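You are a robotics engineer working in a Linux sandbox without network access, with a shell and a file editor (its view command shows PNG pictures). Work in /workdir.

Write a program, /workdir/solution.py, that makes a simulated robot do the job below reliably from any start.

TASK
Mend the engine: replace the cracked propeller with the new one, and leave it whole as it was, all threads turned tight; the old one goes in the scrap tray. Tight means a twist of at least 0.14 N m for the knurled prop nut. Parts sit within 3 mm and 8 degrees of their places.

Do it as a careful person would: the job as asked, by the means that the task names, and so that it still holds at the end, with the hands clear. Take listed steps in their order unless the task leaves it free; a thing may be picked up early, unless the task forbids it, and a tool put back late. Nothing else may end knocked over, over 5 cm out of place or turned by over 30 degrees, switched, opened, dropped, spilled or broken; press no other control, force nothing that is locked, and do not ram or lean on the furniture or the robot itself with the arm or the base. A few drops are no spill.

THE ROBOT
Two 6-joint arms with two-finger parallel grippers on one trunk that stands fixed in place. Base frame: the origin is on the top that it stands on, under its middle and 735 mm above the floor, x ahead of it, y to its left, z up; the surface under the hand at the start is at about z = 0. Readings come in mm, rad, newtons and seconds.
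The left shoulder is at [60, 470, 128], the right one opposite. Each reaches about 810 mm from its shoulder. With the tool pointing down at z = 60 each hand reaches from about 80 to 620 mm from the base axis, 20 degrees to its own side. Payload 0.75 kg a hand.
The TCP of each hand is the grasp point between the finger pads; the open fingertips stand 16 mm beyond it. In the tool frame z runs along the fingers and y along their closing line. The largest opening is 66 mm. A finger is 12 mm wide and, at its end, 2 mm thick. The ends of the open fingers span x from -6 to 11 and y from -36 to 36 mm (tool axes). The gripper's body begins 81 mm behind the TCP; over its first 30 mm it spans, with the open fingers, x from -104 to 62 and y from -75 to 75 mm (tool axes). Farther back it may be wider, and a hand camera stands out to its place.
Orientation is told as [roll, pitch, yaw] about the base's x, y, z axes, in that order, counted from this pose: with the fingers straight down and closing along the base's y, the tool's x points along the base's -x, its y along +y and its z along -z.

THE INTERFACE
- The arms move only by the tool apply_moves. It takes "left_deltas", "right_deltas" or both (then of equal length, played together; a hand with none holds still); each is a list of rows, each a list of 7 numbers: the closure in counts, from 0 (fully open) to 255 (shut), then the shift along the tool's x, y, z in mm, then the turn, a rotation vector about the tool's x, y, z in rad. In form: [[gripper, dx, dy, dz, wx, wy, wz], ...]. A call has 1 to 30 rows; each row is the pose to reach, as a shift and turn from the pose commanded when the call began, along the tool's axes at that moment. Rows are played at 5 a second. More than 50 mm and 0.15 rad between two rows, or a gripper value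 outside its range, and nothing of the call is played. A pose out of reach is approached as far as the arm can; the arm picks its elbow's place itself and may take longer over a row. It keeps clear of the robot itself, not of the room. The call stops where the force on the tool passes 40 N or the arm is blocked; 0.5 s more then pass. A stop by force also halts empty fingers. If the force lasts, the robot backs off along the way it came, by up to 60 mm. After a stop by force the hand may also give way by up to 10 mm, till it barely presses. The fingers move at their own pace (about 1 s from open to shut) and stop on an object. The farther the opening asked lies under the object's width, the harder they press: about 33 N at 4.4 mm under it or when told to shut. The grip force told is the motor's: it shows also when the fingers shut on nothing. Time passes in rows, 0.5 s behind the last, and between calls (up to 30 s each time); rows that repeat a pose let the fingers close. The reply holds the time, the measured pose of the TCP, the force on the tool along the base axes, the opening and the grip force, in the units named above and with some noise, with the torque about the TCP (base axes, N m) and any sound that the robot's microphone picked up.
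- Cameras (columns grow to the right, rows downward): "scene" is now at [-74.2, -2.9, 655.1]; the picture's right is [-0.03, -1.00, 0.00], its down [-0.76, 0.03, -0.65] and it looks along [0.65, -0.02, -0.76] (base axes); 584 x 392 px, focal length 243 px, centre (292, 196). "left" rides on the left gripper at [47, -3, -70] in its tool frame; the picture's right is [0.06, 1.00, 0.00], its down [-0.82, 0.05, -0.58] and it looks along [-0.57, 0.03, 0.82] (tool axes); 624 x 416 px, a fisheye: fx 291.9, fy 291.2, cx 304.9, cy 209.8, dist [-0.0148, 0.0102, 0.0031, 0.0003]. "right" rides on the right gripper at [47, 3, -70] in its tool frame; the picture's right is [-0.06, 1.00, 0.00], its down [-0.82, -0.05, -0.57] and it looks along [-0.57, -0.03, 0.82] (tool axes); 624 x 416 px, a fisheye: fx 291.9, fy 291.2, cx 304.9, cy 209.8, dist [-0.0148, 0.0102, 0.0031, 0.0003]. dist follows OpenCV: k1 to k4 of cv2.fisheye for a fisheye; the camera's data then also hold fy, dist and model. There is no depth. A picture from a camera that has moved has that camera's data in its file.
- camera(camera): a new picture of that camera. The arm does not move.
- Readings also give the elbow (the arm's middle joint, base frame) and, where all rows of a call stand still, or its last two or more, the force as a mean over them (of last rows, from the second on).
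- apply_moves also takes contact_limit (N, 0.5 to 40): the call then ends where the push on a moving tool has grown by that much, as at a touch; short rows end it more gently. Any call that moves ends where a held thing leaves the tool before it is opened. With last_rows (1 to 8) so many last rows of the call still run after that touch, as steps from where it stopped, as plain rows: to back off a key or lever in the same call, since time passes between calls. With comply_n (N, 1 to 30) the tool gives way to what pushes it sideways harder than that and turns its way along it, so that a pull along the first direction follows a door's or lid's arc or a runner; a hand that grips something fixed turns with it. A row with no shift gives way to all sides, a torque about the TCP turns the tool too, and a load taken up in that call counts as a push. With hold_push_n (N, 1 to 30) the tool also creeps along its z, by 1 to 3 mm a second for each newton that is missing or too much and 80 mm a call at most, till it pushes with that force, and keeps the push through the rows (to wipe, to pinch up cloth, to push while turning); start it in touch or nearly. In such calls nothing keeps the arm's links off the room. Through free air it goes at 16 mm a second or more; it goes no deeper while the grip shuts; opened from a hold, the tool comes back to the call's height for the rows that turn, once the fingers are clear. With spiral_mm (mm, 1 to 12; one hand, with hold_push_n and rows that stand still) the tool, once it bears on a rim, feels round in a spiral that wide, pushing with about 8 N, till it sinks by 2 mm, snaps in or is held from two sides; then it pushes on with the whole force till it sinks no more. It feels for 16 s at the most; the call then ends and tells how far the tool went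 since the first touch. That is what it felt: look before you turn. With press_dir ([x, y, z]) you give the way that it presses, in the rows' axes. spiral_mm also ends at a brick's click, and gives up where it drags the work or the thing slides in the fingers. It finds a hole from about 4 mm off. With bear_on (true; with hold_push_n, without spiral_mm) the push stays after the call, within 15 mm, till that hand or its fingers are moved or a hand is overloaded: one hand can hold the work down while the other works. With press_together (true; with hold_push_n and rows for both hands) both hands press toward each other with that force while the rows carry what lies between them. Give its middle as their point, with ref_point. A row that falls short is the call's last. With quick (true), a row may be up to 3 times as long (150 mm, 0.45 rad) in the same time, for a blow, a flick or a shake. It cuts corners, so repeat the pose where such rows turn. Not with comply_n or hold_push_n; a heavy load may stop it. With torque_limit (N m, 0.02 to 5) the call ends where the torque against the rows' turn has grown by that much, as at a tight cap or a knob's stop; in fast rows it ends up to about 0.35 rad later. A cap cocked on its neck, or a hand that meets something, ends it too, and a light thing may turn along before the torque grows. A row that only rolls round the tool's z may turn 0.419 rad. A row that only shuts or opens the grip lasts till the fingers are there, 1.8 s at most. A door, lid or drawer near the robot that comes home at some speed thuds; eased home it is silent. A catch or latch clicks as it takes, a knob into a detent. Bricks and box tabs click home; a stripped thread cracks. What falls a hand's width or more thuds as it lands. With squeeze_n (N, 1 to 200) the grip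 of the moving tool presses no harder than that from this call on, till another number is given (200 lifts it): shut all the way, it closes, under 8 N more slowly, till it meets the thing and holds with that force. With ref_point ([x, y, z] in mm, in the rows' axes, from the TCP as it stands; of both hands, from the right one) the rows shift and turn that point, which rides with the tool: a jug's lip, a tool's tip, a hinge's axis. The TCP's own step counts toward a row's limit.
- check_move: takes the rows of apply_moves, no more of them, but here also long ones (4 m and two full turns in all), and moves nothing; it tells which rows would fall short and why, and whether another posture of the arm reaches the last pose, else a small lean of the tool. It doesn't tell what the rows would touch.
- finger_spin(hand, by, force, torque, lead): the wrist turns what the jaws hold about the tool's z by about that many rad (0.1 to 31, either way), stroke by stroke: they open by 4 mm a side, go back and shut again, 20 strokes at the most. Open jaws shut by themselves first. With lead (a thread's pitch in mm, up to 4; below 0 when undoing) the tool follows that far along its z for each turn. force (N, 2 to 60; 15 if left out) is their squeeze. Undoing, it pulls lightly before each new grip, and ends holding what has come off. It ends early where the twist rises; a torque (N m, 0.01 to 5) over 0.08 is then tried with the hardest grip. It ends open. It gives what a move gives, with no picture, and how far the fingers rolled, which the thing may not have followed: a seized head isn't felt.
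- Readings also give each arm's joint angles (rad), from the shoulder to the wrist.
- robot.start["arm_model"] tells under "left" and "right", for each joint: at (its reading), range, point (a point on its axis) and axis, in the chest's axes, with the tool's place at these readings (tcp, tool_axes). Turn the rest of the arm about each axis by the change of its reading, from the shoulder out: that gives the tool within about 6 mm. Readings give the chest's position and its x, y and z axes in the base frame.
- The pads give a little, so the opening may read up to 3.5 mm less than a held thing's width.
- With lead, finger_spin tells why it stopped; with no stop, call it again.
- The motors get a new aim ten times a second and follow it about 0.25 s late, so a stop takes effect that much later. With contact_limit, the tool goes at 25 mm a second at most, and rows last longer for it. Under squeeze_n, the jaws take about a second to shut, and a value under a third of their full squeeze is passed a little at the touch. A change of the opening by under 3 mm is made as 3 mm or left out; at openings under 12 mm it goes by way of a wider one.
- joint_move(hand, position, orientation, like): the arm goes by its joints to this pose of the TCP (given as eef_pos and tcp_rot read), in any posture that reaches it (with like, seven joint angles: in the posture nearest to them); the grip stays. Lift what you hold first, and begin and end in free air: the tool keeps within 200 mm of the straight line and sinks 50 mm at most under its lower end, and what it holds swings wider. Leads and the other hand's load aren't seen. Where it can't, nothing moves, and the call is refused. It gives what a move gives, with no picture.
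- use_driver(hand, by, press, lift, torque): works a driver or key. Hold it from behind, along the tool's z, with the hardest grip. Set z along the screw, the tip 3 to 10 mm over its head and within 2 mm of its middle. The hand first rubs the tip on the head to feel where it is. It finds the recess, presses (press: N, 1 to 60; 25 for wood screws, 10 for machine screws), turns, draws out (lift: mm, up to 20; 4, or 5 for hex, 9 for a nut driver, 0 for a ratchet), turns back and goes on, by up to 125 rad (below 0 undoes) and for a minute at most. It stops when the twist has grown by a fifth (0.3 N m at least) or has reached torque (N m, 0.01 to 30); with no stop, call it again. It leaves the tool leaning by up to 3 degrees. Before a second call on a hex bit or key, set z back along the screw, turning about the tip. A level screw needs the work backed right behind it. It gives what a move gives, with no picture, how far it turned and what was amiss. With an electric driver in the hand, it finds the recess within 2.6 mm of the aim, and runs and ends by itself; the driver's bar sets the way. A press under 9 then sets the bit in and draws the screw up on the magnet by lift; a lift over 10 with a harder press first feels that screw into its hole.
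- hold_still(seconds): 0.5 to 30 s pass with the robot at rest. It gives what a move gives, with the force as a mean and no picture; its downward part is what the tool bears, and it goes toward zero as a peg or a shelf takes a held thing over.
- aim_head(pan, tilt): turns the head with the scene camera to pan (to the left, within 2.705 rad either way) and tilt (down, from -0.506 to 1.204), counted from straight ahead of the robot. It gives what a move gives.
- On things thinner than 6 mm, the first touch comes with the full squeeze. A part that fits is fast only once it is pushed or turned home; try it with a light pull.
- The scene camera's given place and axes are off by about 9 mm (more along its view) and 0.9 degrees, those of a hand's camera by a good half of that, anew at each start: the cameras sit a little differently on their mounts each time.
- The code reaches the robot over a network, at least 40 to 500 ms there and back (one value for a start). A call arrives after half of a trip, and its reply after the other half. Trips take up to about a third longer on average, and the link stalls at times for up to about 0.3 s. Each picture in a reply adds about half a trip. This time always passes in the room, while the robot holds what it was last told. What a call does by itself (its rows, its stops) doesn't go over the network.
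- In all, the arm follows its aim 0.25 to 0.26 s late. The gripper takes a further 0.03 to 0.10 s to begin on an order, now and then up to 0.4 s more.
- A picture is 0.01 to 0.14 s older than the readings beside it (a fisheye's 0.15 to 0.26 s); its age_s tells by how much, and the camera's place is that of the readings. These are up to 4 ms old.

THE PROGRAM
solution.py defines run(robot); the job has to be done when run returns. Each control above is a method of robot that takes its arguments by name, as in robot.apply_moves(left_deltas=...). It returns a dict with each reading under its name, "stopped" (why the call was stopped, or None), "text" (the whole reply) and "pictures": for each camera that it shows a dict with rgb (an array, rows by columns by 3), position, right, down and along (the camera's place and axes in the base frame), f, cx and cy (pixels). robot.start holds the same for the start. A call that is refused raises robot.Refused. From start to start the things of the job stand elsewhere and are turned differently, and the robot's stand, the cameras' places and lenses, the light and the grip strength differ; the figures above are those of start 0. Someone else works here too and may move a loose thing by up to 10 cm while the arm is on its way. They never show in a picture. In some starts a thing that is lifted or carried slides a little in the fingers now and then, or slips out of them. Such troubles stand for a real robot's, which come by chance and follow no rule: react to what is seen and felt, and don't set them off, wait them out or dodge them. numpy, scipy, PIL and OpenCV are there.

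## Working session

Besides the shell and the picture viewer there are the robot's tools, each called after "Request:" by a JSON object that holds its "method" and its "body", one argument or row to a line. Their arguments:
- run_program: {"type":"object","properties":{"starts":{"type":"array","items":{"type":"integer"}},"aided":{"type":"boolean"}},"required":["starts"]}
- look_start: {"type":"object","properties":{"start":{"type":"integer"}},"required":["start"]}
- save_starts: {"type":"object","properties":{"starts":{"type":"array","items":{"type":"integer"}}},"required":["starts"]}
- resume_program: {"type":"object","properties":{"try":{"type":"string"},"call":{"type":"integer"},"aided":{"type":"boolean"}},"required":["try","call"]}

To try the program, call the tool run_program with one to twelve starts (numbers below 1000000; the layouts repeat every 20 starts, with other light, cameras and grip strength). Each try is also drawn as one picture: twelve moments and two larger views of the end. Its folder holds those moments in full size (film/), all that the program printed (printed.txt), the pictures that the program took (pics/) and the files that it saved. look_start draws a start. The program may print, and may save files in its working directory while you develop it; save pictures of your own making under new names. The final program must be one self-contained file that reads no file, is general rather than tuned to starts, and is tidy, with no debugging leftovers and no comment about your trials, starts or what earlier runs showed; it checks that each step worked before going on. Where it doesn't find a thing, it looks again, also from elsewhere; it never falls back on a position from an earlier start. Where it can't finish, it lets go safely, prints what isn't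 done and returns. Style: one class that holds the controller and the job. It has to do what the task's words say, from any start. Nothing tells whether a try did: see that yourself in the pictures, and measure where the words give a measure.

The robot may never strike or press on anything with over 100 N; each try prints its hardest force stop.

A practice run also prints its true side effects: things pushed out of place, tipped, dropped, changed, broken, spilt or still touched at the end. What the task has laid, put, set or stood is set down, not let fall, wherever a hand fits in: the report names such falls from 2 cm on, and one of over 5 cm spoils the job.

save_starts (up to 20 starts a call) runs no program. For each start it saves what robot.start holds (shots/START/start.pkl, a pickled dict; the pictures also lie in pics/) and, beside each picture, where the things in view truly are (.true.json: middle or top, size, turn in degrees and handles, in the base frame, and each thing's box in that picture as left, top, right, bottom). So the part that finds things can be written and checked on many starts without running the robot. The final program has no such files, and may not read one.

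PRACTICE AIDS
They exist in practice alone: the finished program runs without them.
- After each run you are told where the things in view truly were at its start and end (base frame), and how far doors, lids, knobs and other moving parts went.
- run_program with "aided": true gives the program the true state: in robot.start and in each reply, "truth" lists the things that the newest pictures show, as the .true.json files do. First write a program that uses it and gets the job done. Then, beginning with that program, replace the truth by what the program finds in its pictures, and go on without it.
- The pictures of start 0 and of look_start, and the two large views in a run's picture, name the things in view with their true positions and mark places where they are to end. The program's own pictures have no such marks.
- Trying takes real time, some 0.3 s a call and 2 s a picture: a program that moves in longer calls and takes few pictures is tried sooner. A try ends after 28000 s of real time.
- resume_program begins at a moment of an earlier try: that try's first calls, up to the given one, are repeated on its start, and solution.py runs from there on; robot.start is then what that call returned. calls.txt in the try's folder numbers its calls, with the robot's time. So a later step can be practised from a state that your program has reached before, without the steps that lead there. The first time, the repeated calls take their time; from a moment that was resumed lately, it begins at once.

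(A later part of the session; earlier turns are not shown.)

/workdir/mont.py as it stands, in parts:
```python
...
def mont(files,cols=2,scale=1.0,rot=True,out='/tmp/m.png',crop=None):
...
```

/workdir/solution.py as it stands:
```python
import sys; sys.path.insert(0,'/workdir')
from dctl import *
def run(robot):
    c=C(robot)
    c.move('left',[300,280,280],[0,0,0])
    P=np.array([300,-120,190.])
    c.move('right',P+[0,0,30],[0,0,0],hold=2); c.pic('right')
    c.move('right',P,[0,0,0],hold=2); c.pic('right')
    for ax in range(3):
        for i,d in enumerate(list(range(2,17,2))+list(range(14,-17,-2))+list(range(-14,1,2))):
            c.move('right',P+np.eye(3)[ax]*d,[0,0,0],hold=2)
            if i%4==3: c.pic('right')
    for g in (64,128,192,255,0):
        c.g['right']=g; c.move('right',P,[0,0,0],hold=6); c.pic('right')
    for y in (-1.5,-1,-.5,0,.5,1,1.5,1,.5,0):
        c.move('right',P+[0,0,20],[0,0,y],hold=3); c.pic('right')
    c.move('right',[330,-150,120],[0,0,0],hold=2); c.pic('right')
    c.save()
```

View /tmp/m.png

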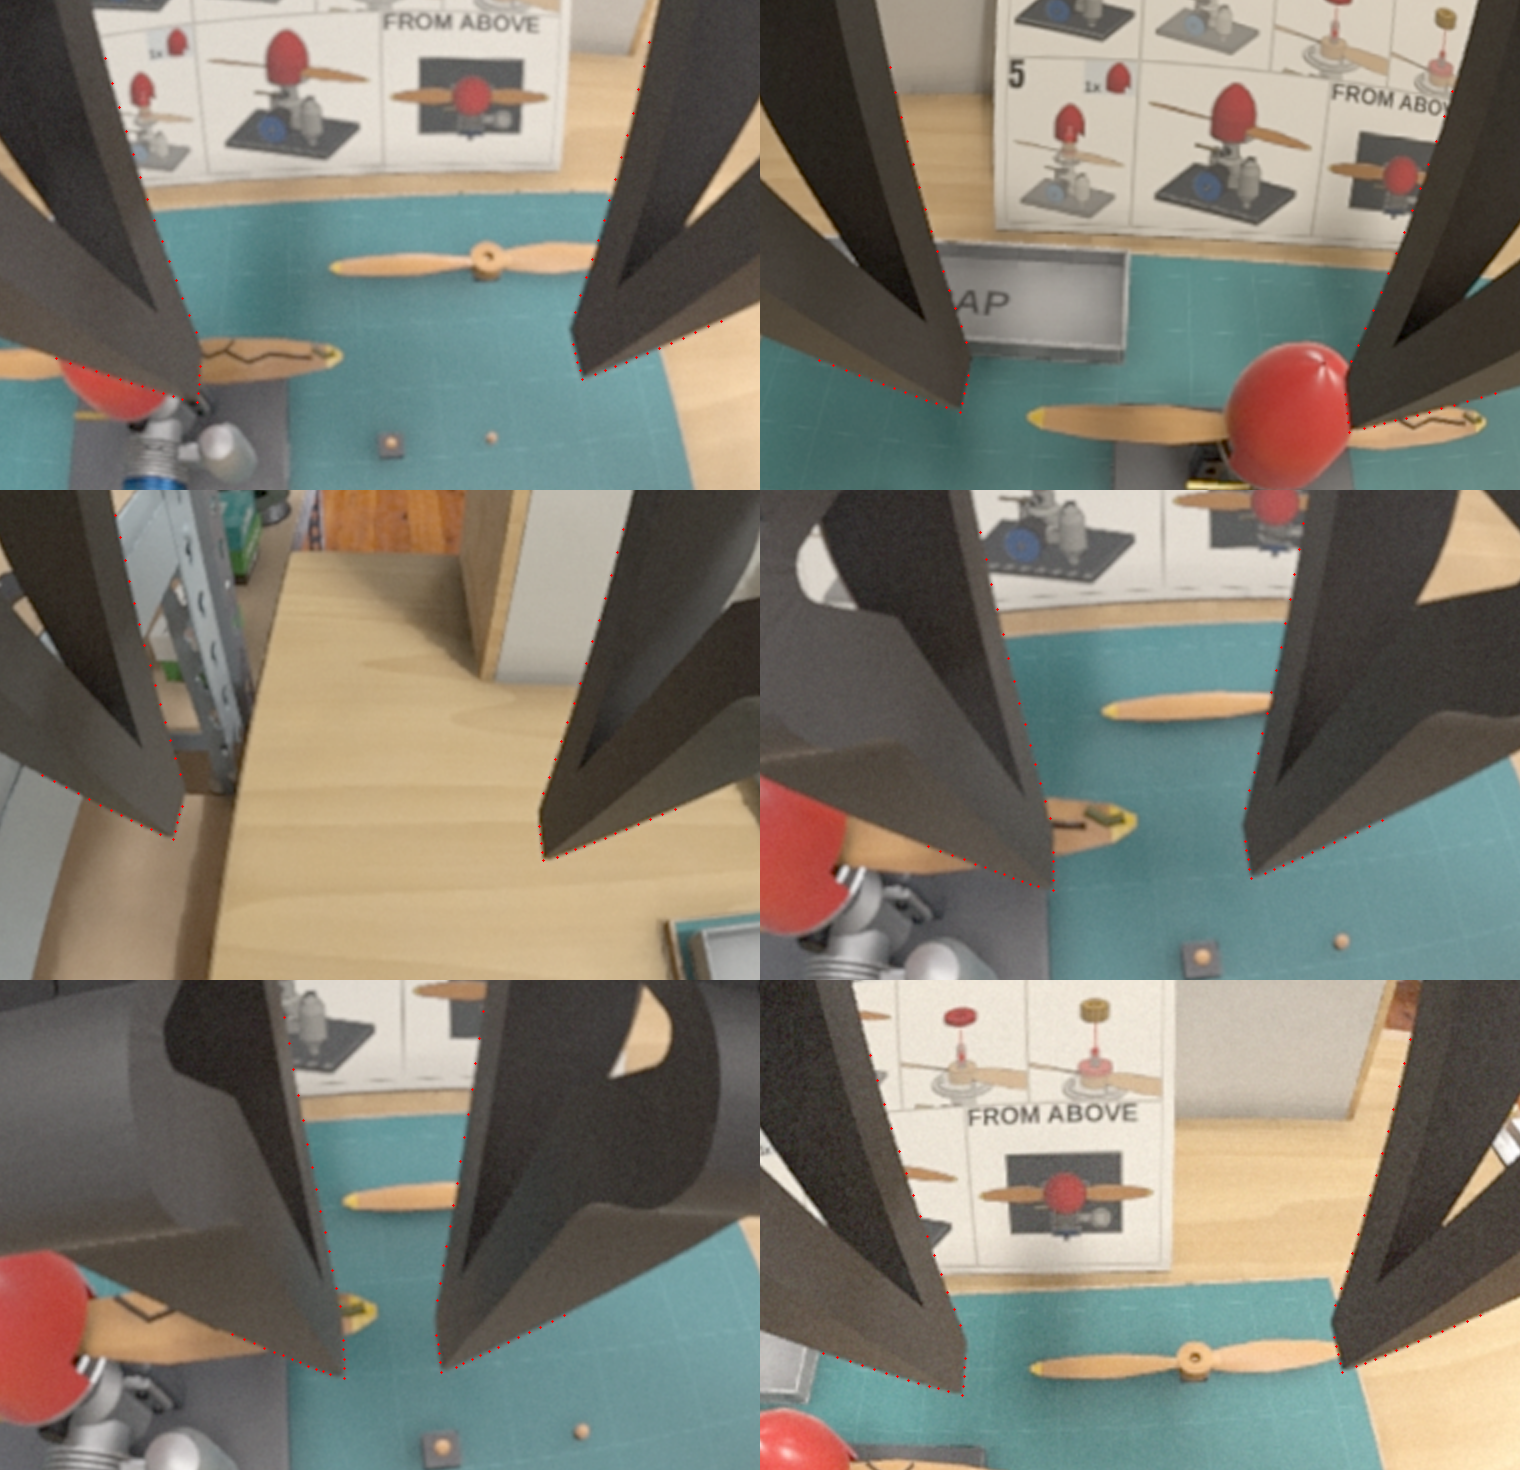

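```bash
cd /workdir
cat > core.py <<'E'
"""Replace the cracked propeller of a model engine with a two-armed robot.

All work is planned in the frame of the teal board (origin under its middle, mm).
The outline and grid of its mat give the true pose of a hand camera in every
picture, and the finger outlines give the place of that camera on the hand.
"""
from types import SimpleNamespace as Record

import cv2
import numpy as np
from scipy.spatial.transform import Rotation

HANDS = ("left", "right")
JOINTS = [0, 1, 3, 4, 5, 6]
DOWN = np.diag([-1.0, 1.0, -1.0])
UP = np.array([0.0, 0.0, 1.0])
WIDEST = 66.0
TIP = 16.0

MAT_Z = 12.0
MAT_HALF = np.array([147.0, 347.0])
MAT_GRID = (np.arange(-120, 131, 50) * 294 / 300, np.arange(-325, 326, 50) * 694 / 700)
EDGE_BLEED_PX = 0.35

# Three outline edges of a finger, two points each: tool x, distance behind the pad, tool z.
FINGER_EDGES = np.array([[[-2.96, 0.15, 12.0], [-19.69, 4.91, -33.0]],
                         [[1.5, -0.05, 16.0], [7.0, -0.05, 16.0]],
                         [[8.19, 2.30, 15.0], [13.31, 12.75, -10.0]]])


class Failed(Exception):
    pass


# ---------------------------------------------------------------- geometry

def turn(vector):
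    return Rotation.from_rotvec(vector).as_matrix()


def turn_vector(matrix):
    return Rotation.from_matrix(matrix).as_rotvec()


def unit(v):
    return v / np.linalg.norm(v, axis=-1, keepdims=True)


def skew(v):
    return np.cross(np.eye(3), v)


def upright(yaw):
    """Tool axes with the fingers straight down."""
    return turn(UP * yaw) @ DOWN


def nearest_rotation(matrix):
    u, _, vt = np.linalg.svd(matrix)
    return u @ vt


def nudged(pose, twist):
    return pose[0] + twist[:3], turn(twist[3:6]) @ pose[1]


def twist_between(a, b):
    return np.r_[b[0] - a[0], turn_vector(b[1] @ a[1].T)]


def compose(a, b):
    return a[0] + a[1] @ b[0], a[1] @ b[1]


def inverse(a):
    return -a[1].T @ a[0], a[1].T


def robust_fit(residuals, x, prior_cov, scale, rounds=5):
    """Gauss-Newton with Cauchy weights and a zero-mean prior; gives x, its covariance, residuals."""
    x = np.array(x, float)
    steps = np.sqrt(np.diag(prior_cov)) * 1e-3
    prior = np.linalg.inv(prior_cov)
    for _ in range(rounds):
        r = residuals(x)
        jac = np.stack([(residuals(x + s) - r) / s.max() for s in np.diag(steps)], 1)
        weight = 1 / (scale ** 2 + r ** 2)
        cov = np.linalg.inv(jac.T @ (jac * weight[:, None]) + prior)
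        x -= cov @ (jac.T @ (weight * r) + prior @ x)
    return x, cov, residuals(x)


def arm_geometry(model, chest):
    return Record(at=np.array(model["at"])[JOINTS], points=np.array(model["point"])[JOINTS] + chest,
                  axes=unit(np.array(model["axis"])[JOINTS]), range=np.array(model["range"])[JOINTS],
                  tool=(np.array(model["tcp"]) + chest, nearest_rotation(np.array(model["tool_axes"]).T)))


def forward(arm, q):
    """Tool pose, Jacobian and joint places at the joint angles q."""
    link, axes, points = (np.zeros(3), np.eye(3)), [], []
    for axis, point, angle in zip(arm.axes, arm.points, q - arm.at):
        axes.append(link[1] @ axis)
        points.append(link[1] @ point + link[0])
        rot = turn(axis * angle)
        link = compose(link, (point - rot @ point, rot))
    tool = compose(link, arm.tool)
    axes, points = np.array(axes), np.array(points)
    return tool, np.vstack([np.cross(axes, tool[0] - points).T, axes.T]), points


def joints_for(arm, pose, q):
    q = np.array(q, float)
    scale = np.array([1, 1, 1, 200, 200, 200.0])
    for _ in range(40):
        tool, jac, _ = forward(arm, q)
        jac = jac * scale[:, None]
        step = np.linalg.solve(jac.T @ jac + 25 * np.eye(6), jac.T @ (twist_between(tool, pose) * scale))
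        q += step * min(1, 0.25 / (np.abs(step).max() + 1e-12))
        q[2] = max(q[2], arm.range[2, 0])
        if np.abs(step).max() < 1e-4:
            break
    return q


# ---------------------------------------------------------------- cameras

def view_of(picture):
    axes = nearest_rotation(np.array([picture["right"], picture["down"], picture["along"]]).T)
    return Record(rgb=np.ascontiguousarray(picture["rgb"]), pose=(np.array(picture["position"], float), axes),
                  focal=np.array([picture["f"], picture.get("fy", picture["f"])]),
                  centre=np.array([picture["cx"], picture["cy"]]), dist=picture.get("dist"))


def placed(view, pose):
    return Record(**{**vars(view), "pose": pose})


def lens_gain(view, angle):
    a2 = angle * angle
    k = view.dist
    return 1 + a2 * (k[0] + a2 * (k[1] + a2 * (k[2] + a2 * k[3])))


def project(view, points):
    q = (np.asarray(points, float) - view.pose[0]) @ view.pose[1]
    if view.dist is None:
        return view.centre + view.focal * q[..., :2] / q[..., 2:]
    r = np.hypot(q[..., 0], q[..., 1]) + 1e-9
    angle = np.arctan2(r, q[..., 2])
    return view.centre + view.focal * q[..., :2] * (angle * lens_gain(view, angle) / r)[..., None]


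def camera_rays(view, pixels):
    m = (np.asarray(pixels, float) - view.centre) / view.focal
    if view.dist is None:
        return unit(np.concatenate([m, np.ones_like(m[..., :1])], -1))
    bent = np.linalg.norm(m, axis=-1, keepdims=True) + 1e-9
    angle = bent
    for _ in range(5):
        angle = bent / lens_gain(view, angle)
    return np.concatenate([m * np.sin(angle) / bent, np.cos(angle)], -1)


def on_level(view, pixels, z):
    rays = camera_rays(view, pixels) @ view.pose[1].T
    return view.pose[0] + rays * ((z - view.pose[0][2]) / np.minimum(rays[..., 2], -1e-3))[..., None]


def sample(image, pixels):
    flat = pixels.reshape(len(pixels), -1, 2).astype(np.float32)
    values = cv2.remap(image, flat[..., 0], flat[..., 1], cv2.INTER_LINEAR)
    return values.reshape(pixels.shape[:-1] + image.shape[2:])


def colours(view):
    """Masks of the colours that matter, judged by ratios so that brightness does not count."""
    if not hasattr(view, "masks"):
        r, g, b = np.moveaxis(cv2.GaussianBlur(view.rgb, (0, 0), 1.0).astype(np.float32) + 4, 2, 0)
        view.masks = Record(teal=(g > 1.12 * r) & (g > 0.72 * b) & (b > 0.6 * g) & (g > 22),
                            wood=(r > 1.08 * g) & (r < 1.9 * g) & (g > 1.05 * b) & (r > 60),
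                            red=(r > 2.2 * g) & (r > 2.0 * b) & (r > 45))
    return view.masks


def morph(mask, operation, size):
    return cv2.morphologyEx(mask.astype(np.uint8), operation, np.ones((size, size), np.uint8)) > 0


def step_place(slope, offsets, peak):
    """Sub-sample place of a step from the top half of the slope's peak."""
    near = np.abs(np.arange(len(slope)) - peak) <= 6
    weight = np.clip(slope - 0.5 * slope[peak], 0, None) * near
    return weight @ offsets / weight.sum()


# ---------------------------------------------------------------- the mat as a calibration target

def line_errors(view, pose, rays, lines):
    """Pixel distances of rays from mat lines, each given as (axis, coordinate)."""
    world = rays @ pose[1].T
    axis = lines[:, 0].astype(int)
    across, drop = lines[:, 1] - pose[0][axis], pose[0][2] - MAT_Z
    return view.focal[0] * (world[np.arange(len(axis)), axis] * drop + world[:, 2] * across) / np.hypot(across, drop)


def outline_fit(view, pose_of, cov):
    """Pull the camera onto the mat's outline from some centimetres off."""
    masks = colours(view)
    teal = morph(masks.teal, cv2.MORPH_OPEN, 5)
    rim = teal & ~morph(teal, cv2.MORPH_ERODE, 3) & morph(masks.wood, cv2.MORPH_DILATE, 7)
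    pixels = np.argwhere(rim)[::2, ::-1].astype(float)
    rays = camera_rays(view, pixels)
    sides = np.array([(axis, sign * MAT_HALF[axis]) for axis in (0, 1) for sign in (1, -1)])
    x = np.zeros(len(cov))
    for gate, scale in ((55, 24), (45, 14), (30, 8), (18, 4), (8, 2), (5, 1.5)):
        pose = pose_of(x)
        points = on_level(placed(view, pose), pixels, MAT_Z)
        gaps = np.abs(points[:, [0, 0, 1, 1]] - sides[:, 1])
        stretch = np.maximum(1, ((points - pose[0]) ** 2).sum(1) / (350 * pose[0][2]))
        near = (gaps.min(1) < gate * stretch) & (np.abs(points[:, :2]) < MAT_HALF + 2 * gate).all(1)
        lines = sides[gaps.argmin(1)][near]
        x, _, _ = robust_fit(lambda x: line_errors(view, pose_of(x), rays[near], lines), x, cov / 4, scale, 3)
    return x


def mat_strips(view, image, pieces, half_width, half_length):
    across = np.linspace(-half_width, half_width, 41)
    along = np.linspace(-half_length, half_length, 25)
    a, b = np.broadcast_arrays(pieces[:, 1, None, None] + across[:, None], pieces[:, 2, None, None] + along)
    first = pieces[:, 0, None, None] == 0
    points = np.stack([np.where(first, a, b), np.where(first, b, a), np.full_like(a, MAT_Z)], -1)
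    return sample(image, project(view, points)), across, along


def mat_marks(view, reach):
    """Measure the grid lines and the outline near where they are expected; gives rays and lines."""
    masks = colours(view)
    if not hasattr(view, "mat_layers"):
        rgb = view.rgb.astype(np.float32)
        grey = np.log(rgb @ np.float32([0.35, 0.45, 0.2]) + 8)
        ridge = cv2.GaussianBlur(grey, (0, 0), 0.9) - cv2.GaussianBlur(grey, (0, 0), 2.5)
        view.mat_layers = np.dstack([ridge, morph(masks.teal, cv2.MORPH_ERODE, 7), rgb[..., 0],
                                     masks.wood * 1.0 - masks.teal]).astype(np.float32)
    found = []
    pieces = np.array([(axis, at, mid) for axis in (0, 1) for at in MAT_GRID[axis]
                       for mid in (MAT_GRID[1 - axis][1:] + MAT_GRID[1 - axis][:-1]) / 2])
    strips, across, along = mat_strips(view, view.mat_layers, pieces, reach, 22)
    for (axis, at, mid), strip in zip(pieces, strips):
        clear = strip[..., 1].min(0) > 0.99
        if clear.sum() < 10:
            continue
        profile = strip[:, clear, 0].mean(1)
        k = profile.argmax()
        if 2 <= k < len(across) - 2 and profile[k] > 0.003:
            shift = (profile[k - 2] - profile[k + 2]) / (profile[k - 2] - 2 * profile[k] + profile[k + 2] - 1e-9)
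            found.append((axis, at, mid + along[clear].mean(), across[k] + shift * (across[1] - across[0])))
    pieces = np.array([(axis, sign * MAT_HALF[axis], mid) for axis in (0, 1) for sign in (1, -1)
                       for mid in np.arange(22 - MAT_HALF[1 - axis], MAT_HALF[1 - axis] - 20, 25)])
    strips, across, _ = mat_strips(view, view.mat_layers, pieces, reach + 3, 12)
    for (axis, at, mid), strip in zip(pieces, strips):
        profile = strip.mean(1)[::int(np.sign(at))]
        slope = np.gradient(profile[:, 2])
        k = slope.argmax()
        if profile[:3, 3].mean() < -0.95 and profile[-3:, 3].mean() > 0.9 and 3 <= k < len(across) - 3:
            drop = view.pose[0][2] - MAT_Z
            side, far = at - view.pose[0][int(axis)], mid - view.pose[0][1 - int(axis)]
            mm_per_px = np.sqrt(side ** 2 + far ** 2 + drop ** 2) * np.hypot(side, drop) / drop / view.focal[0]
            found.append((axis, at, mid, np.sign(at) * (step_place(slope, across, k) + EDGE_BLEED_PX * mm_per_px)))
    axis, at, mid, off = np.array(found).reshape(-1, 4).T
    points = np.c_[np.where(axis == 0, at + off, mid), np.where(axis == 0, mid, at + off), np.full_like(at, MAT_Z)]
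    return unit((points - view.pose[0]) @ view.pose[1]), np.c_[axis, at]


def mat_fit(view, pose_of, cov, x):
    """Refine the camera on grid and outline; gives x, its covariance and how well it is supported."""
    for reach in (8, 5, 3.5):
        rays, lines = mat_marks(placed(view, pose_of(x)), reach)
        x, fitted, errors = robust_fit(lambda x: line_errors(view, pose_of(x), rays, lines), x, cov, reach / 10)
    good = np.abs(errors) < 0.4
    distinct = [len(np.unique(lines[good & (lines[:, 0] == axis), 1])) for axis in (0, 1)]
    support = good.sum() if min(distinct) >= 2 and good.sum() > 0.6 * len(good) else 0
    return x, fitted, support


# ---------------------------------------------------------------- the fingers as a calibration target

def finger_lines(opening):
    for side in (1, -1):
        for number, edge in enumerate(FINGER_EDGES):
            a, b = (edge + [0, opening / 2, 0]) * [1, side, 1]
            yield a, b, np.array([1.0, 0, 0] if number == 2 else [0, -side, 0]), 5 if number == 1 else 14


def finger_marks(view, opening, reach):
    """Rays to the finger outlines near where they are expected, with the ends of each one's edge."""
    image = cv2.GaussianBlur(view.rgb.astype(np.float32), (0, 0), 0.7)
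    offsets = np.arange(-reach - 3, reach + 3.01, 0.5)
    found = []
    for a, b, outward, count in finger_lines(opening):
        points = np.linspace(a, b, count)
        pixels = project(view, points)
        along = unit(project(view, points + (b - a) * 0.01) - pixels)
        normal = along[:, ::-1] * [1, -1]
        normal *= np.sign(((project(view, points + outward) - pixels) * normal).sum())
        grid = (pixels[:, None, None] + offsets[:, None, None] * normal[:, None, None]
                + np.arange(-2, 3)[:, None] * along[:, None, None])
        for pixel, way, profile in zip(pixels, normal, sample(image, grid).mean(2).max(2)):
            slope = np.gradient(profile)
            k = 6 + (slope / (profile + 10))[6:-6].argmax()
            if slope[k] > 2.5 and profile[k - 6] < 85:
                k += slope[k - 2:k + 3].argmax() - 2
                found.append(np.r_[camera_rays(view, pixel + way * step_place(slope, offsets, k)), a, b])
    return np.array(found).reshape(-1, 9)


def mount_fit(views, nominal):
    """The camera's true pose in the tool frame from (view, opening) pairs, and its support."""
    cov = np.diag(np.r_[[4.5] * 3, [0.007] * 3] ** 2)

    def errors(x, marks):
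        place, axes = nudged(nominal, x)
        normals = unit(np.cross(marks[:, 3:6] - place, marks[:, 6:] - place))
        return views[0][0].focal[0] * ((marks[:, :3] @ axes.T) * normals).sum(1)

    best = (nominal, 0)
    for shift in [np.zeros(3), *(8 * np.eye(3)), *(-8 * np.eye(3))]:
        x = np.r_[shift, np.zeros(3)]
        for reach in (28, 14, 7, 4, 3):
            marks = np.vstack([finger_marks(placed(view, nudged(nominal, x)), opening, reach)
                               for view, opening in views])
            x, _, left_over = robust_fit(lambda x: errors(x, marks), x, cov, reach / 8)
        support = (np.abs(left_over) < 0.4).sum() / (66 * len(views))
        if support > best[1]:
            best = (nudged(nominal, x), support)
        if support > 0.7:
            break
    return best


class EngineJob:
    """Controller for both arms, and the repair itself."""

    def __init__(self, robot):
        self.robot = robot
        self.now = robot.start
        self.board = (np.zeros(3), np.eye(3))
        chest = np.array(robot.start["chest position"])
        self.hands = {}
        for name in HANDS:
            hand = self.hands[name] = Record(name=name, grip=0, holding=None, finger_views=[])
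            hand.arm = arm_geometry(robot.start["arm_model"][name], chest)
            hand.command = self.reading(hand)
            hand.nominal = hand.mount = compose(inverse(hand.command), view_of(robot.start["pictures"][name]).pose)
            hand.error = np.zeros(25)
            hand.error_cov = np.diag(np.r_[[0.02] * 6, [0.01] * 4, [5.0] * 3, [0.02] * 3,
                                           12, 12, 0.02, [0.5] * 3, [0.002] * 3] ** 2)
            hand.last_seen = hand.command

    # ------------------------------------------------------------ where the hands truly are

    def reading(self, hand):
        axes = Rotation.from_euler("xyz", self.now[hand.name + "_tcp_rot"]).as_matrix() @ DOWN
        return np.array(self.now[hand.name + "_eef_pos"], float), axes

    def joints(self, hand):
        return np.array(self.now[hand.name + "_joint angles"])[JOINTS]

    def opening(self, hand):
        return self.now[hand.name + "_opening"]

    def error_terms(self, hand, pose):
        """How joint offsets, sag, wrist offsets, the board's place and a local rest shift the tool."""
        _, jac, points = forward(hand.arm, joints_for(hand.arm, pose, self.joints(hand)))
        sag = [jac[:, joint] * np.cross(jac[3:, joint], load - points[joint])[2] / 300
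               for joint, load in ((1, points[2]), (1, points[4]), (2, points[4]), (4, pose[0]))]
        wrist = np.kron(np.eye(2), turn(UP * np.arctan2(*(points[4] - points[0])[1::-1])))
        board = np.eye(6)[:, [0, 1, 5]]
        board[:3, 2] = np.cross(UP, pose[0] - self.board[0])
        terms = np.hstack([jac, np.array(sag).T, wrist, board, np.eye(6)])
        return np.kron(np.eye(2), self.board[1].T) @ terms

    def true_pose(self, hand, pose=None):
        """The tool's pose in the board frame for a pose as read (the present one by default)."""
        pose = self.reading(hand) if pose is None else pose
        return nudged(compose(inverse(self.board), pose), self.error_terms(hand, pose) @ hand.error)

    def as_read(self, hand, target):
        pose = compose(self.board, target)
        for _ in range(2):
            pose = compose(self.board, nudged(target, -self.error_terms(hand, pose) @ hand.error))
        return pose

    def find_board(self, view):
        """Place the board frame from a scene picture; false if the mat does not show."""
        teal = morph(morph(colours(view).teal, cv2.MORPH_OPEN, 3), cv2.MORPH_CLOSE, 9)
        count, labels, stats, _ = cv2.connectedComponentsWithStats(teal.astype(np.uint8))
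        if count < 2 or stats[1:, cv2.CC_STAT_AREA].max() < 1500:
            return False
        pixels = np.argwhere(labels == 1 + stats[1:, cv2.CC_STAT_AREA].argmax())[:, ::-1]
        corners = cv2.boxPoints(cv2.minAreaRect(on_level(view, pixels, MAT_Z)[:, :2].astype(np.float32)))
        short, long = sorted((corners[1] - corners[0], corners[2] - corners[1]), key=np.linalg.norm)
        if np.abs(np.linalg.norm([short, long], axis=1) / (2 * MAT_HALF) - 1).max() > 0.12:
            return False
        self.board = np.r_[corners.mean(0), 0.0], turn(UP * np.arctan(-long[0] / long[1]))
        return True

    def calibrate_mount(self, hand, view):
        hand.finger_views.append((view, self.opening(hand)))
        hand.mount, support = mount_fit(hand.finger_views, hand.nominal)
        return support > 0.5

    def locate(self, hand, view):
        """Give the view its true pose and learn the arm's errors from it; view.sure tells if that held."""
        reading = self.reading(hand)
        moved = twist_between(hand.last_seen, reading)
        way = np.linalg.norm(moved[:3]) + 60 * np.linalg.norm(moved[3:])
        hand.error_cov[-6:, -6:] += np.diag(np.r_[[0.3] * 3, [0.0012] * 3] ** 2) * (1 + way / 40)
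        hand.last_seen = reading
        terms = self.error_terms(hand, reading)
        expected = self.true_pose(hand)
        cov = terms @ hand.error_cov @ terms.T

        def pose_of(x):
            return compose(nudged(expected, x), hand.mount)

        x, fitted, support = mat_fit(view, pose_of, cov, np.zeros(6))
        if support < 40 or np.trace(cov[3:, 3:]) > 0.02 ** 2:
            wide = cov + np.diag(np.r_[[4.0] * 3, [0.02] * 3] ** 2)
            other = mat_fit(view, pose_of, cov, outline_fit(view, pose_of, wide))
            if other[2] > support:
                x, fitted, support = other
        view.support, view.surprise = support, x
        view.sure = support >= 12
        if view.sure:
            gain = hand.error_cov @ terms.T @ np.linalg.inv(cov)
            hand.error += gain @ x
            hand.error_cov -= gain @ (cov - fitted) @ gain.T
        view.tool = self.true_pose(hand)
        view.pose = compose(view.tool, hand.mount)
        return view

    def picture(self, camera):
        return view_of(self.robot.camera(camera=camera)["pictures"][camera])

    def look(self, hand):
        return self.locate(hand, self.picture(hand.name))

    # ------------------------------------------------------------ moving

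    def play(self, hand, goal, step=30.0, rest=1, **options):
        """Move the command along a straight line to a pose as read; gives why it stopped, or None."""
        while True:
            shift = hand.command[1].T @ (goal[0] - hand.command[0])
            spin = turn_vector(hand.command[1].T @ goal[1])
            count = int(max(1, np.ceil(np.linalg.norm(shift) / step), np.ceil(np.linalg.norm(spin) / 0.13)))
            parts = [i / count for i in range(1, min(count, 30 - rest) + 1)]
            parts += parts[-1:] * rest
            rows = [[hand.grip, *map(float, shift * part), *map(float, spin * part)] for part in parts]
            self.now = self.robot.apply_moves(**{hand.name + "_deltas": rows}, **options)
            if self.now["stopped"]:
                hand.command = self.reading(hand)
                return self.now["stopped"]
            hand.command = compose(hand.command, (shift * parts[-1], turn(spin * parts[-1])))
            if parts[-1] == 1:
                return None

    def move(self, hand, place, axes, step=30.0, rest=1, **options):
        return self.play(hand, self.as_read(hand, (np.array(place, float), axes)), step, rest, **options)

    def settle(self, hand, place, axes, within=0.5, tries=8):
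        """Correct the command until the tool is at the pose despite the joints' friction."""
        goal = self.as_read(hand, (np.array(place, float), axes))
        for _ in range(tries):
            miss = twist_between(self.reading(hand), goal)
            if np.linalg.norm(miss[:3]) < within and np.linalg.norm(miss[3:]) < 0.012:
                return True
            self.play(hand, nudged(hand.command, miss * 0.9))
        return False

    def set_grip(self, hand, opening, **options):
        hand.grip = int(round(255 * (1 - np.clip(opening, 0, WIDEST) / WIDEST)))
        self.play(hand, hand.command, rest=3, **options)
        return self.opening(hand)
E
cat > dev.py <<'E'
import sys,pickle,os,time
sys.path.insert(0,'/workdir')
from core import *
import core
np.set_printoptions(suppress=True,precision=2,linewidth=170)
class Spy:
    def __init__(s,robot,n=0): s._r=robot; s.n=n; s.start=robot.start; s.Refused=robot.Refused; s.log=[]; s.verbose=True
    def __getattr__(s,k):
        f=getattr(s._r,k)
        def g(**a):
            o=f(**a); s.n+=1
            if 'truth' in o: s.truth=o['truth']
            s.log.append((s.n,k,a,{x:y for x,y in o.items() if x!='pictures'}))
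            if s.verbose and k!='camera':
                h=a.get('hand') or ('left' if 'left_deltas' in a else 'right')
                extra=[l for l in o['text'].split('\n') if not l.startswith(('left','right','chest','head','clock'))]
                opt={x:y for x,y in a.items() if 'deltas' not in x}
                print(f"  #{s.n} {k[:5]} {h[0]} {o[h+'_eef_pos']} {o[h+'_tcp_rot']} F{o[h+'_force']} Tz{o[h+'_ft_torque'][2]} op{o[h+'_opening']} g{o[h+'_grip_force']}",opt or '',o['stopped'] or '',extra or '')
            return o
        return g
class Dev(EngineJob):
    def __init__(s,robot,resume=None):
        if resume:
            s.__dict__.update(pickle.load(open('/workdir/runs/'+resume+'.pkl','rb'))); s.robot=Spy(robot,s.ncall); s.views=[]
        else:
            super().__init__(Spy(robot)); s.views=[]
    def mark(s,name):
        s.ncall=s.robot.n
        pickle.dump({k:v for k,v in s.__dict__.items() if k not in('robot','views')},open(name+'.pkl','wb')); print('MARK',name,s.ncall)
    def locate(s,hand,view):
        v=super().locate(hand,view)
        s.views.append(Record(**{k:x for k,x in vars(v).items() if k not in('masks','mat_layers')},hand=hand.name,n=s.robot.n,now={k:x for k,x in s.now.items() if k!='pictures'},holding=hand.holding))
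        print(f' view{len(s.views)-1} #{s.robot.n} {hand.name} sup {v.support} surprise',v.surprise[:3],np.degrees(v.surprise[3:]),'tool',v.tool[0],np.degrees(turn_vector(v.tool[1]@DOWN)))
        return v
    def tr(s,*names):
        for t in getattr(s.robot,'truth',[]):
            if 'centre' in t and any(n in t['name'] for n in names): print('   TRUTH',t)
    def dump(s):
        pickle.dump(s.views,open('views.pkl','wb')); pickle.dump(s.robot.log,open('log.pkl','wb'))
    def boot(s):
        st=s.robot.start
        print('board',s.find_board(view_of(st['pictures']['scene'])),s.board[0],np.degrees(turn_vector(s.board[1])))
        for n,h in s.hands.items():
            v=view_of(st['pictures'][n]); print(s.calibrate_mount(h,v),twist_between(h.nominal,h.mount)); s.locate(h,v)
E
cat > t10.py <<'E'
from dev import *
for s in range(20):
    st=pickle.load(open(f'shots/{s}/start.pkl','rb'))
    t=time.time();print('---',s); j=Dev(Record(start=st,Refused=Exception)); j.boot()
print(time.time()-t)
E
python3 t10.py | cut -c1-150
```

```text
--- 0
board True [358.56 -22.12   0.  ] [0. 0. 0.]
True [-6.7   1.53  4.7   0.01  0.    0.  ]
 view0 #0 left sup 93 surprise [-13.02 -14.93   2.66] [-3.44  0.22 -1.87] tool [-42.67 135.69 282.26] [-2.74  0.71 -2.12]
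True [-0.87  2.96 -3.18  0.    0.    0.01]
 view1 #0 right sup 133 surprise [-14.35 -15.31   0.8 ] [ 0.23  2.47 -0.41] tool [-116.91 -126.58  301.6 ] [-0.34  2.93 -0.11]
--- 1
board True [371.05 -26.85   0.  ] [ 0.    0.   -0.52]
True [-4.99  3.21 -3.49 -0.01  0.   -0.  ]
 view0 #0 left sup 121 surprise [ -6.89 -24.34   0.48] [-4.7  -3.55 -2.52] tool [-99.31  71.58 279.98] [-3.89 -3.16 -2.28]
True [ 2.14 -1.15  1.27 -0.    0.01 -0.  ]
 view1 #0 right sup 131 surprise [  0.03 -11.94   0.71] [ 0.4   3.25 -4.84] tool [ -55.8  -146.9   281.01] [-0.13  3.78 -3.9 ]
--- 2
board True [347.3  -73.35   0.  ] [ 0.    0.   -0.64]
True [ 8.3   0.64 -8.72 -0.01 -0.01 -0.  ]
 view0 #0 left sup 113 surprise [-22.43  -3.34  -0.64] [ 0.16 -0.47  1.57] tool [-87.65 122.29 278.56] [1.01 0.06 1.93]
True [ 4.4  -0.7  -7.43  0.   -0.    0.01]
 view1 #0 right sup 124 surprise [-19.37  -1.64  -1.52] [-3.07 -3.46  1.15] tool [ -80.16 -136.98  278.98] [-3.62 -2.82  2.05]
--- 3
board True [385.99 -62.74   0.  ] [0.  0.  1.1]
True [ 5.68  2.55 -7.07 -0.   -0.   -0.  ]
 view0 #0 left sup 119 surprise [12.07 -3.94  0.93] [0.28 1.01 0.06] tool [-87.28 108.53 280.33] [ 1.07  1.41 -1.33]
True [-1.35 -1.22 10.76  0.    0.    0.  ]
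 view1 #0 right sup 136 surprise [ 11.92 -11.86   0.24] [-0.14  1.34  2.26] tool [-118.06  -77.74  315.64] [-0.96  1.85  1.46]
--- 4
board True [352.27 -12.9    0.  ] [ 0.   0.  -0.4]
True [ 0.46  2.18 -0.56 -0.01  0.   -0.  ]
 view0 #0 left sup 111 surprise [-22.08   9.22   2.71] [-3.55  3.6  -1.7 ] tool [-97.39 100.5  281.81] [-2.74  4.11 -1.62]
True [ 6.67  1.6  -1.    0.01  0.01  0.01]
 view1 #0 right sup 129 surprise [-21.39   8.19   0.65] [ 0.87  0.73 -2.38] tool [ -55.17 -132.85  281.15] [ 0.25  1.13 -1.8 ]
--- 5
board True [376.85 -17.38   0.  ] [0.   0.   0.97]
True [ 1.51 -0.28  4.81  0.   -0.01 -0.  ]
 view0 #0 left sup 122 surprise [ 3.85 -0.99 -0.  ] [-0.25 -0.99  2.35] tool [-96.58 107.41 306.6 ] [ 0.45 -0.59  1.09]
True [-3.74  2.43  1.61 -0.    0.    0.  ]
 view1 #0 right sup 121 surprise [ 6.88  4.84 -0.15] [ 1.6  -0.18 -2.65] tool [ -72.31 -162.56  280.85] [ 1.1   0.35 -3.32]
--- 6
board True [355.23 -19.77   0.  ] [ 0.    0.   -0.33]
True [-3.09  0.9  -1.61 -0.    0.   -0.01]
 view0 #0 left sup 83 surprise [-15.24  -2.46  -0.75] [-0.12 -1.01 -2.3 ] tool [-48.82 160.62 279.15] [ 0.58 -0.39 -2.14]
True [ 2.13 -2.37 -6.19  0.   -0.   -0.01]
 view1 #0 right sup 133 surprise [-15.79   2.56  -1.28] [-0.54 -1.1   2.93] tool [-102.91  -86.68  300.12] [-1.36 -0.61  3.54]
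--- 7
board True [373.56 -15.81   0.  ] [ 0.    0.   -0.16]
True [ 9.06  1.98 -6.14 -0.   -0.    0.01]
 view0 #0 left sup 121 surprise [-1.01 -0.54 -0.05] [-1.51 -0.17  1.28] tool [-95.62  88.61 279.35] [-0.71  0.24  1.14]
True [ 2.49  0.46  1.37  0.    0.   -0.  ]
 view1 #0 right sup 106 surprise [5.65 7.35 0.24] [ 0.02 -2.58  3.09] tool [ -46.75 -124.09  279.94] [-0.69 -2.03  3.58]
--- 8
board True [391.05 -37.33   0.  ] [0.   0.   1.91]
True [-0.2  -7.33 -2.93 -0.    0.   -0.  ]
 view0 #0 left sup 119 surprise [20.71 -8.69 -2.32] [ 1.63 -1.1   4.85] tool [-87.61 105.41 298.18] [ 2.44 -0.54  2.78]
True [ 3.42  3.35 -7.19  0.01  0.    0.  ]
 view1 #0 right sup 126 surprise [ 25.54 -17.72   0.24] [-3.25  0.71 -1.39] tool [ -68.3  -159.85  280.54] [-3.82  1.25 -3.02]
--- 9
board True [374.05 -24.38   0.  ] [0.   0.   0.46]
True [ 4.65 -2.39 -2.82 -0.    0.01  0.  ]
 view0 #0 left sup 118 surprise [-0.59 -7.35 -0.77] [-0.92 -0.32  0.48] tool [-101.56  115.16  278.63] [-0.12  0.07 -0.27]
True [ 1.16  2.87  1.64  0.01 -0.    0.01]
 view1 #0 right sup 102 surprise [ 0.86  1.82 -0.2 ] [-0.18 -2.73  1.05] tool [ -58.77 -131.71  279.9 ] [-0.75 -2.22  0.85]
--- 10
board True [365.67  -5.67   0.  ] [0.   0.   0.01]
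True [-5.57  2.1   1.03 -0.   -0.   -0.01]
 view0 #0 left sup 110 surprise [-5.15 13.81  0.38] [-0.9   0.26 -0.86] tool [-95.19 105.41 279.68] [-0.1   0.77 -1.17]
True [-2.69 -3.27  0.01 -0.01  0.01  0.  ]
 view1 #0 right sup 130 surprise [-4.45 10.93  1.1 ] [1.08 2.29 0.38] tool [ -60.26 -151.99  281.4 ] [0.56 2.8  0.62]
--- 11
board True [384.64 -68.61   0.  ] [0.   0.   0.46]
True [ 0.25 -1.94 -3.55 -0.   -0.    0.  ]
 view0 #0 left sup 106 surprise [11.45  1.29 -0.77] [-1.59  2.18 -0.75] tool [-88.53 122.1  278.83] [-0.8   2.68 -1.52]
True [-0.85  0.06  0.56  0.01  0.    0.01]
 view1 #0 right sup 123 surprise [15.77  4.7   1.76] [ 0.14 -3.06 -1.06] tool [ -62.21 -100.07  281.96] [-0.53 -2.42 -1.3 ]
--- 12
board True [320.68 -75.51   0.  ] [0.   0.   0.71]
True [ 6.6  -3.48 -3.34  0.   -0.   -0.  ]
 view0 #0 left sup 35 surprise [-4.08  5.6  -0.73] [-0.59 -1.89 -2.18] tool [ 78.68 549.73 274.17] [-0.32 -1.1  -3.12]
True [-5.26  2.54 10.16  0.01  0.    0.01]
 view1 #0 right sup 104 surprise [-1.29  6.71 -0.73] [-0.91 -2.21 -0.14] tool [ -37.8  -124.94  280.07] [-1.53 -1.69 -0.69]
--- 13
board True [356.62 -24.73   0.  ] [0.   0.   0.36]
True [ 2.21  4.94 -1.22 -0.01 -0.01 -0.  ]
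 view0 #0 left sup 104 surprise [-14.52  -2.87   0.17] [-0.44  0.68  1.72] tool [-44.14 156.75 279.87] [0.36 1.2  1.12]
True [-6.34  5.84  1.37  0.02 -0.01  0.01]
 view1 #0 right sup 121 surprise [-15.02  -0.48  -0.54] [ 1.5  -0.78  2.15] tool [ -54.45 -128.2   279.26] [ 0.8  -0.1   2.03]
--- 14
board True [374.67  -0.26   0.  ] [0.   0.   0.74]
True [-3.9  -2.09 -2.64 -0.    0.   -0.  ]
 view0 #0 left sup 110 surprise [-1.61 16.69  3.28] [-3.35  1.65  3.51] tool [-101.96  111.16  282.38] [-2.45  2.04  2.45]
True [-1.1   2.9   5.24  0.   -0.   -0.01]
 view1 #0 right sup 112 surprise [ 8.14 18.16 -0.38] [-1.42 -1.16 -2.26] tool [ -56.45 -144.76  280.02] [-2.03 -0.63 -2.84]
--- 15
board True [368.48 -48.05   0.  ] [ 0.    0.   -0.38]
True [ 0.41 -3.3   4.69  0.01  0.    0.01]
 view0 #0 left sup 99 surprise [-4.94 20.22  1.91] [-2.4   0.76 -2.7 ] tool [-92.35 130.3  281.01] [-1.48  1.14 -2.63]
True [-4.67  1.95  6.6   0.01 -0.    0.01]
 view1 #0 right sup 111 surprise [ 0.5  20.3  -0.81] [-2.52 -0.85 -0.52] tool [ -61.73 -109.07  279.09] [-3.1  -0.26  0.13]
--- 16
board True [356.67 -17.93   0.  ] [ 0.    0.   -0.25]
True [-2.7   0.76  8.97 -0.01 -0.   -0.01]
 view0 #0 left sup 106 surprise [-8.16  5.01  0.2 ] [ 2.65 -2.35 -1.11] tool [-91.71 114.78 299.6 ] [ 3.46 -1.95 -1.13]
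True [-1.35  3.06 -4.8  -0.   -0.    0.  ]
 view1 #0 right sup 116 surprise [-12.91   5.67   0.34] [-1.08 -3.17 -1.15] tool [ -70.03 -164.45  314.04] [-1.67 -2.76 -0.63]
--- 17
board True [373.6  -72.02   0.  ] [0.   0.   0.14]
True [-4.38 -1.32 -8.23 -0.01  0.    0.01]
 view0 #0 left sup 106 surprise [ 2.67 -2.89  1.07] [-0.82 -0.85 -0.6 ] tool [-90.09 136.45 280.67] [-0.01 -0.46 -1.02]
True [-6.43  8.25  2.73  0.   -0.01  0.01]
 view1 #0 right sup 123 surprise [ 6.41 -2.71 -0.14] [-1.1  -1.24  0.8 ] tool [ -80.72 -137.58  280.96] [-1.56 -0.84  0.94]
--- 18
board True [369.44  -8.75   0.  ] [ 0.    0.   -0.75]
True [-3.05  6.01  0.48 -0.01 -0.   -0.01]
 view0 #0 left sup 112 surprise [ 0.31 19.49  2.1 ] [-0.88  3.36  3.55] tool [-93.29 107.22 281.8 ] [-0.2   3.79  3.99]
True [0.41 1.79 3.66 0.01 0.   0.  ]
 view1 #0 right sup 119 surprise [-4.77 19.39  0.87] [ 1.87 -1.89 -0.95] tool [ -50.14 -116.26  280.17] [ 1.17 -1.39  0.09]
--- 19
board True [366.56  -5.52   0.  ] [ 0.    0.   -1.06]
True [ 4.56  3.34  0.87 -0.   -0.    0.  ]
 view0 #0 left sup 110 surprise [-5.51 12.91  0.17] [-1.58 -0.32 -1.58] tool [-103.93  118.33  279.77] [-0.78  0.09 -0.7 ]
True [ 3.02 -2.47 -1.21  0.01  0.   -0.  ]
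 view1 #0 right sup 134 surprise [-12.3   14.78   3.02] [3.67 3.56 0.59] tool [ -76.67 -170.02  283.62] [3.01 3.91 1.86]
0.49280548095703125
```

```bash
cd /workdir; cat > solution.py <<'E'
import sys; sys.path.insert(0,'/workdir')
from dev import *
def run(robot):
    j=Dev(robot); j.boot(); L,R=j.hands['left'],j.hands['right']
    try:
        j.move(L,[-70,270,260],upright(0))
        j.move(R,[-60,-120,230],upright(0)); j.look(R)
        Y=upright(np.pi/2)
        j.move(R,[-40,-90,210],Y); j.look(R)
        j.move(R,[-40,0,200],Y); j.look(R)
        j.settle(R,[-40,0,200],Y); j.look(R)
        j.move(R,[-40,0,165],Y,step=10); j.settle(R,[-40,0,165],Y); j.look(R)
        j.move(R,[-40,0,132],Y,step=8); j.settle(R,[-40,0,130],Y); j.look(R)
        j.mark('a')
        j.set_grip(R,0); j.look(R); j.tr('cone')
        for i in range(12):
            j.play(R,nudged(R.command,np.r_[0,0,3,0,0,0.]),step=3)
        j.look(R); j.tr('cone','nut','washer','cracked')
        j.move(R,[-40,0,185],Y,step=10); j.look(R); j.tr('cone','nut','washer','cracked')
        j.move(R,[-40,-150,185],Y,step=20); j.look(R)
        j.move(R,[-70,-280,185],Y,step=20)
        j.move(R,[-70,-280,60],Y,step=20); j.settle(R,[-70,-280,55],Y); j.look(R); j.tr('cone')
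        j.move(R,[-70,-280,30],Y,step=3,contact_limit=5); j.look(R); j.tr('cone')
        j.set_grip(R,66); j.move(R,[-70,-280,130],Y,step=15);j.look(R); j.tr('cone')
        j.move(R,[-70,-280,190],Y); j.move(R,[-40,0,175],Y); j.look(R); j.tr('cone','nut','washer','cracked')
        j.mark('b')
        j.move(R,[-40,0,175],upright(0)); j.look(R)
        j.move(R,[-90,0,150],turn([0,-0.7,0])@DOWN); j.look(R)
    finally: j.dump()
E
```

```text
(no output)
```

Request:
{"method": "run_program", "body": {
  "starts": [0],
  "aided": true
}}

```text
start 0: the program ran to its end; ended at 97 s after 78 calls; force stops 0; side effects: none; picture: runs/005_start0/film.png
truly, at the start (base frame, mm): engine stand middle [327.0, -10.0, 77.0], turned -89.0 degrees; new propeller middle [442.0, -229.0, 26.0], turned -89.0 degrees; spinner cone middle [329.0, -10.0, 140.0], turned -89.0 degrees; cracked propeller middle [329.0, -10.0, 115.0], turned -89.0 degrees; scrap tray top [457.0, 196.0, 16.0], turned -89.0 degrees; scrap tray middle [457.0, 196.0, 23.0], turned -89.0 degrees; teal project board middle [369.0, -10.0, 14.0], turned -89.0 degrees; engine leaflet middle [646.0, -109.0, 133.0], turned -90.0 degrees
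truly, at the end (base frame, mm): engine stand middle [327.0, -11.0, 77.0], turned -89.0 degrees; new propeller middle [442.0, -229.0, 26.0], turned -89.0 degrees; prop washer middle [329.0, -11.0, 124.0], turned -89.0 degrees; knurled prop nut middle [329.0, -11.0, 133.0], turned -89.0 degrees; spinner cone middle [303.0, -287.0, 46.0], turned -90.0 degrees; cracked propeller middle [329.0, -11.0, 115.0], turned -89.0 degrees; scrap tray top [457.0, 196.0, 16.0], turned -89.0 degrees; teal project board middle [369.0, -10.0, 14.0], turned -89.0 degrees; scrap tray middle [457.0, 196.0, 23.0], turned -89.0 degrees; engine leaflet middle [646.0, -109.0, 133.0], turned -90.0 degrees
45 surprise [0.33 0.11 0.16] [ 0.22 -0.05  0.02] tool [ -70.03 -281.3    55.09] [-0.01  0.21 89.93]
   TRUTH {'name': 'spinner cone', 'centre': [302.0, -291.0, 68.0], 'size': [56.0, 56.0, 67.0], 'yaw': -89.0, 'tilt': 1, 'foot_top_z': [34.0, 102.0]}
  #67 apply r [304.7, -284.6, 33.2] [-0.042, 0.012, 1.616] F[1.9, -0.1, 2.9] Tz0.02 op54.9 g33.3 {'contact_limit': 5}  
 view13 #68 right sup 40 surprise [ 0.03 -0.17  0.15] [-0.01  0.01 -0.01] tool [ -69.19 -278.38   33.59] [ 0.08 -0.51 89.74]
   TRUTH {'name': 'spinner cone', 'centre': [303.0, -288.0, 46.0], 'size': [56.0, 56.0, 67.0], 'yaw': -90.0, 'tilt': 1, 'foot_top_z': [12.0, 81.0]}
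  #69 apply r [303.5, -284.2, 32.8] [-0.037, 0.009, 1.623] F[1.1, 0.6, 3.1] Tz0.02 op65.8 g0.1   
  #70 apply r [303.0, -289.9, 124.6] [-0.028, 0.026, 1.606] F[-0.2, -0.2, -4.3] Tz0.0 op65.8 g0.1   
 view14 #71 right sup 89 surprise [0.3  0.28 0.03] [-0.07  0.05  0.06] tool [ -71.66 -282.    124.88] [ 0.54  0.78 89.96]
   TRUTH {'name': 'spinner cone', 'centre': [303.0, -287.0, 46.0], 'size': [56.0, 56.0, 67.0], 'yaw': -90.0, 'tilt': 0, 'foot_top_z': [12.0, 79.0]}
  #72 apply r [304.5, -289.6, 183.9] [-0.032, 0.028, 1.597] F[1.8, 0.0, -4.8] Tz0.03 op65.8 g0.0   
  #73 apply r [327.6, -2.7, 175.6] [-0.045, 0.011, 1.588] F[-7.7, -12.7, -4.6] Tz0.03 op65.8 g0.0   
 view15 #74 right sup 68 surprise [-0.3  -0.16 -0.1 ] [-0.1  -0.11 -0.04] tool [-41.41   1.32 176.24] [-0.11  0.28 90.3 ]
   TRUTH {'name': 'prop washer', 'centre': [329.0, -11.0, 124.0], 'size': [29.0, 29.0, 5.0], 'yaw': -89.0, 'tilt': 0, 'foot_top_z': [121.0, 126.0]}
   TRUTH {'name': 'knurled prop nut', 'centre': [329.0, -11.0, 133.0], 'size': [24.0, 24.0, 13.0], 'yaw': -89.0, 'tilt': 0, 'foot_top_z': [126.0, 139.0]}
   TRUTH {'name': 'spinner cone', 'centre': [303.0, -287.0, 46.0], 'size': [56.0, 56.0, 67.0], 'yaw': -90.0, 'tilt': 0, 'foot_top_z': [12.0, 79.0]}
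   TRUTH {'name': 'cracked propeller', 'centre': [329.0, -11.0, 115.0], 'size': [228.0, 25.0, 12.0], 'yaw': -89.0, 'tilt': 0, 'foot_top_z': [109.0, 121.0]}
MARK b 74
  #75 apply r [328.0, -2.9, 173.1] [-0.014, -0.044, 0.017] F[-5.3, -11.0, -5.1] Tz0.03 op65.8 g0.1   
 view16 #76 right sup 84 surprise [-0.42  0.94  0.05] [-0.05 -0.17  0.01] tool [-41.44   2.06 173.8 ] [-0.47 -0.    0.25]
  #77 apply r [275.4, -0.4, 144.8] [-0.019, -0.729, 0.051] F[1.7, 11.0, -1.5] Tz-0.06 op65.8 g0.1   
 view17 #78 right sup 59 surprise [ 0.28 -0.47 -0.48] [ 0.03 -0.26 -0.38] tool [-91.12  -0.01 139.74] [ -1.38 -39.73   0.09]
```

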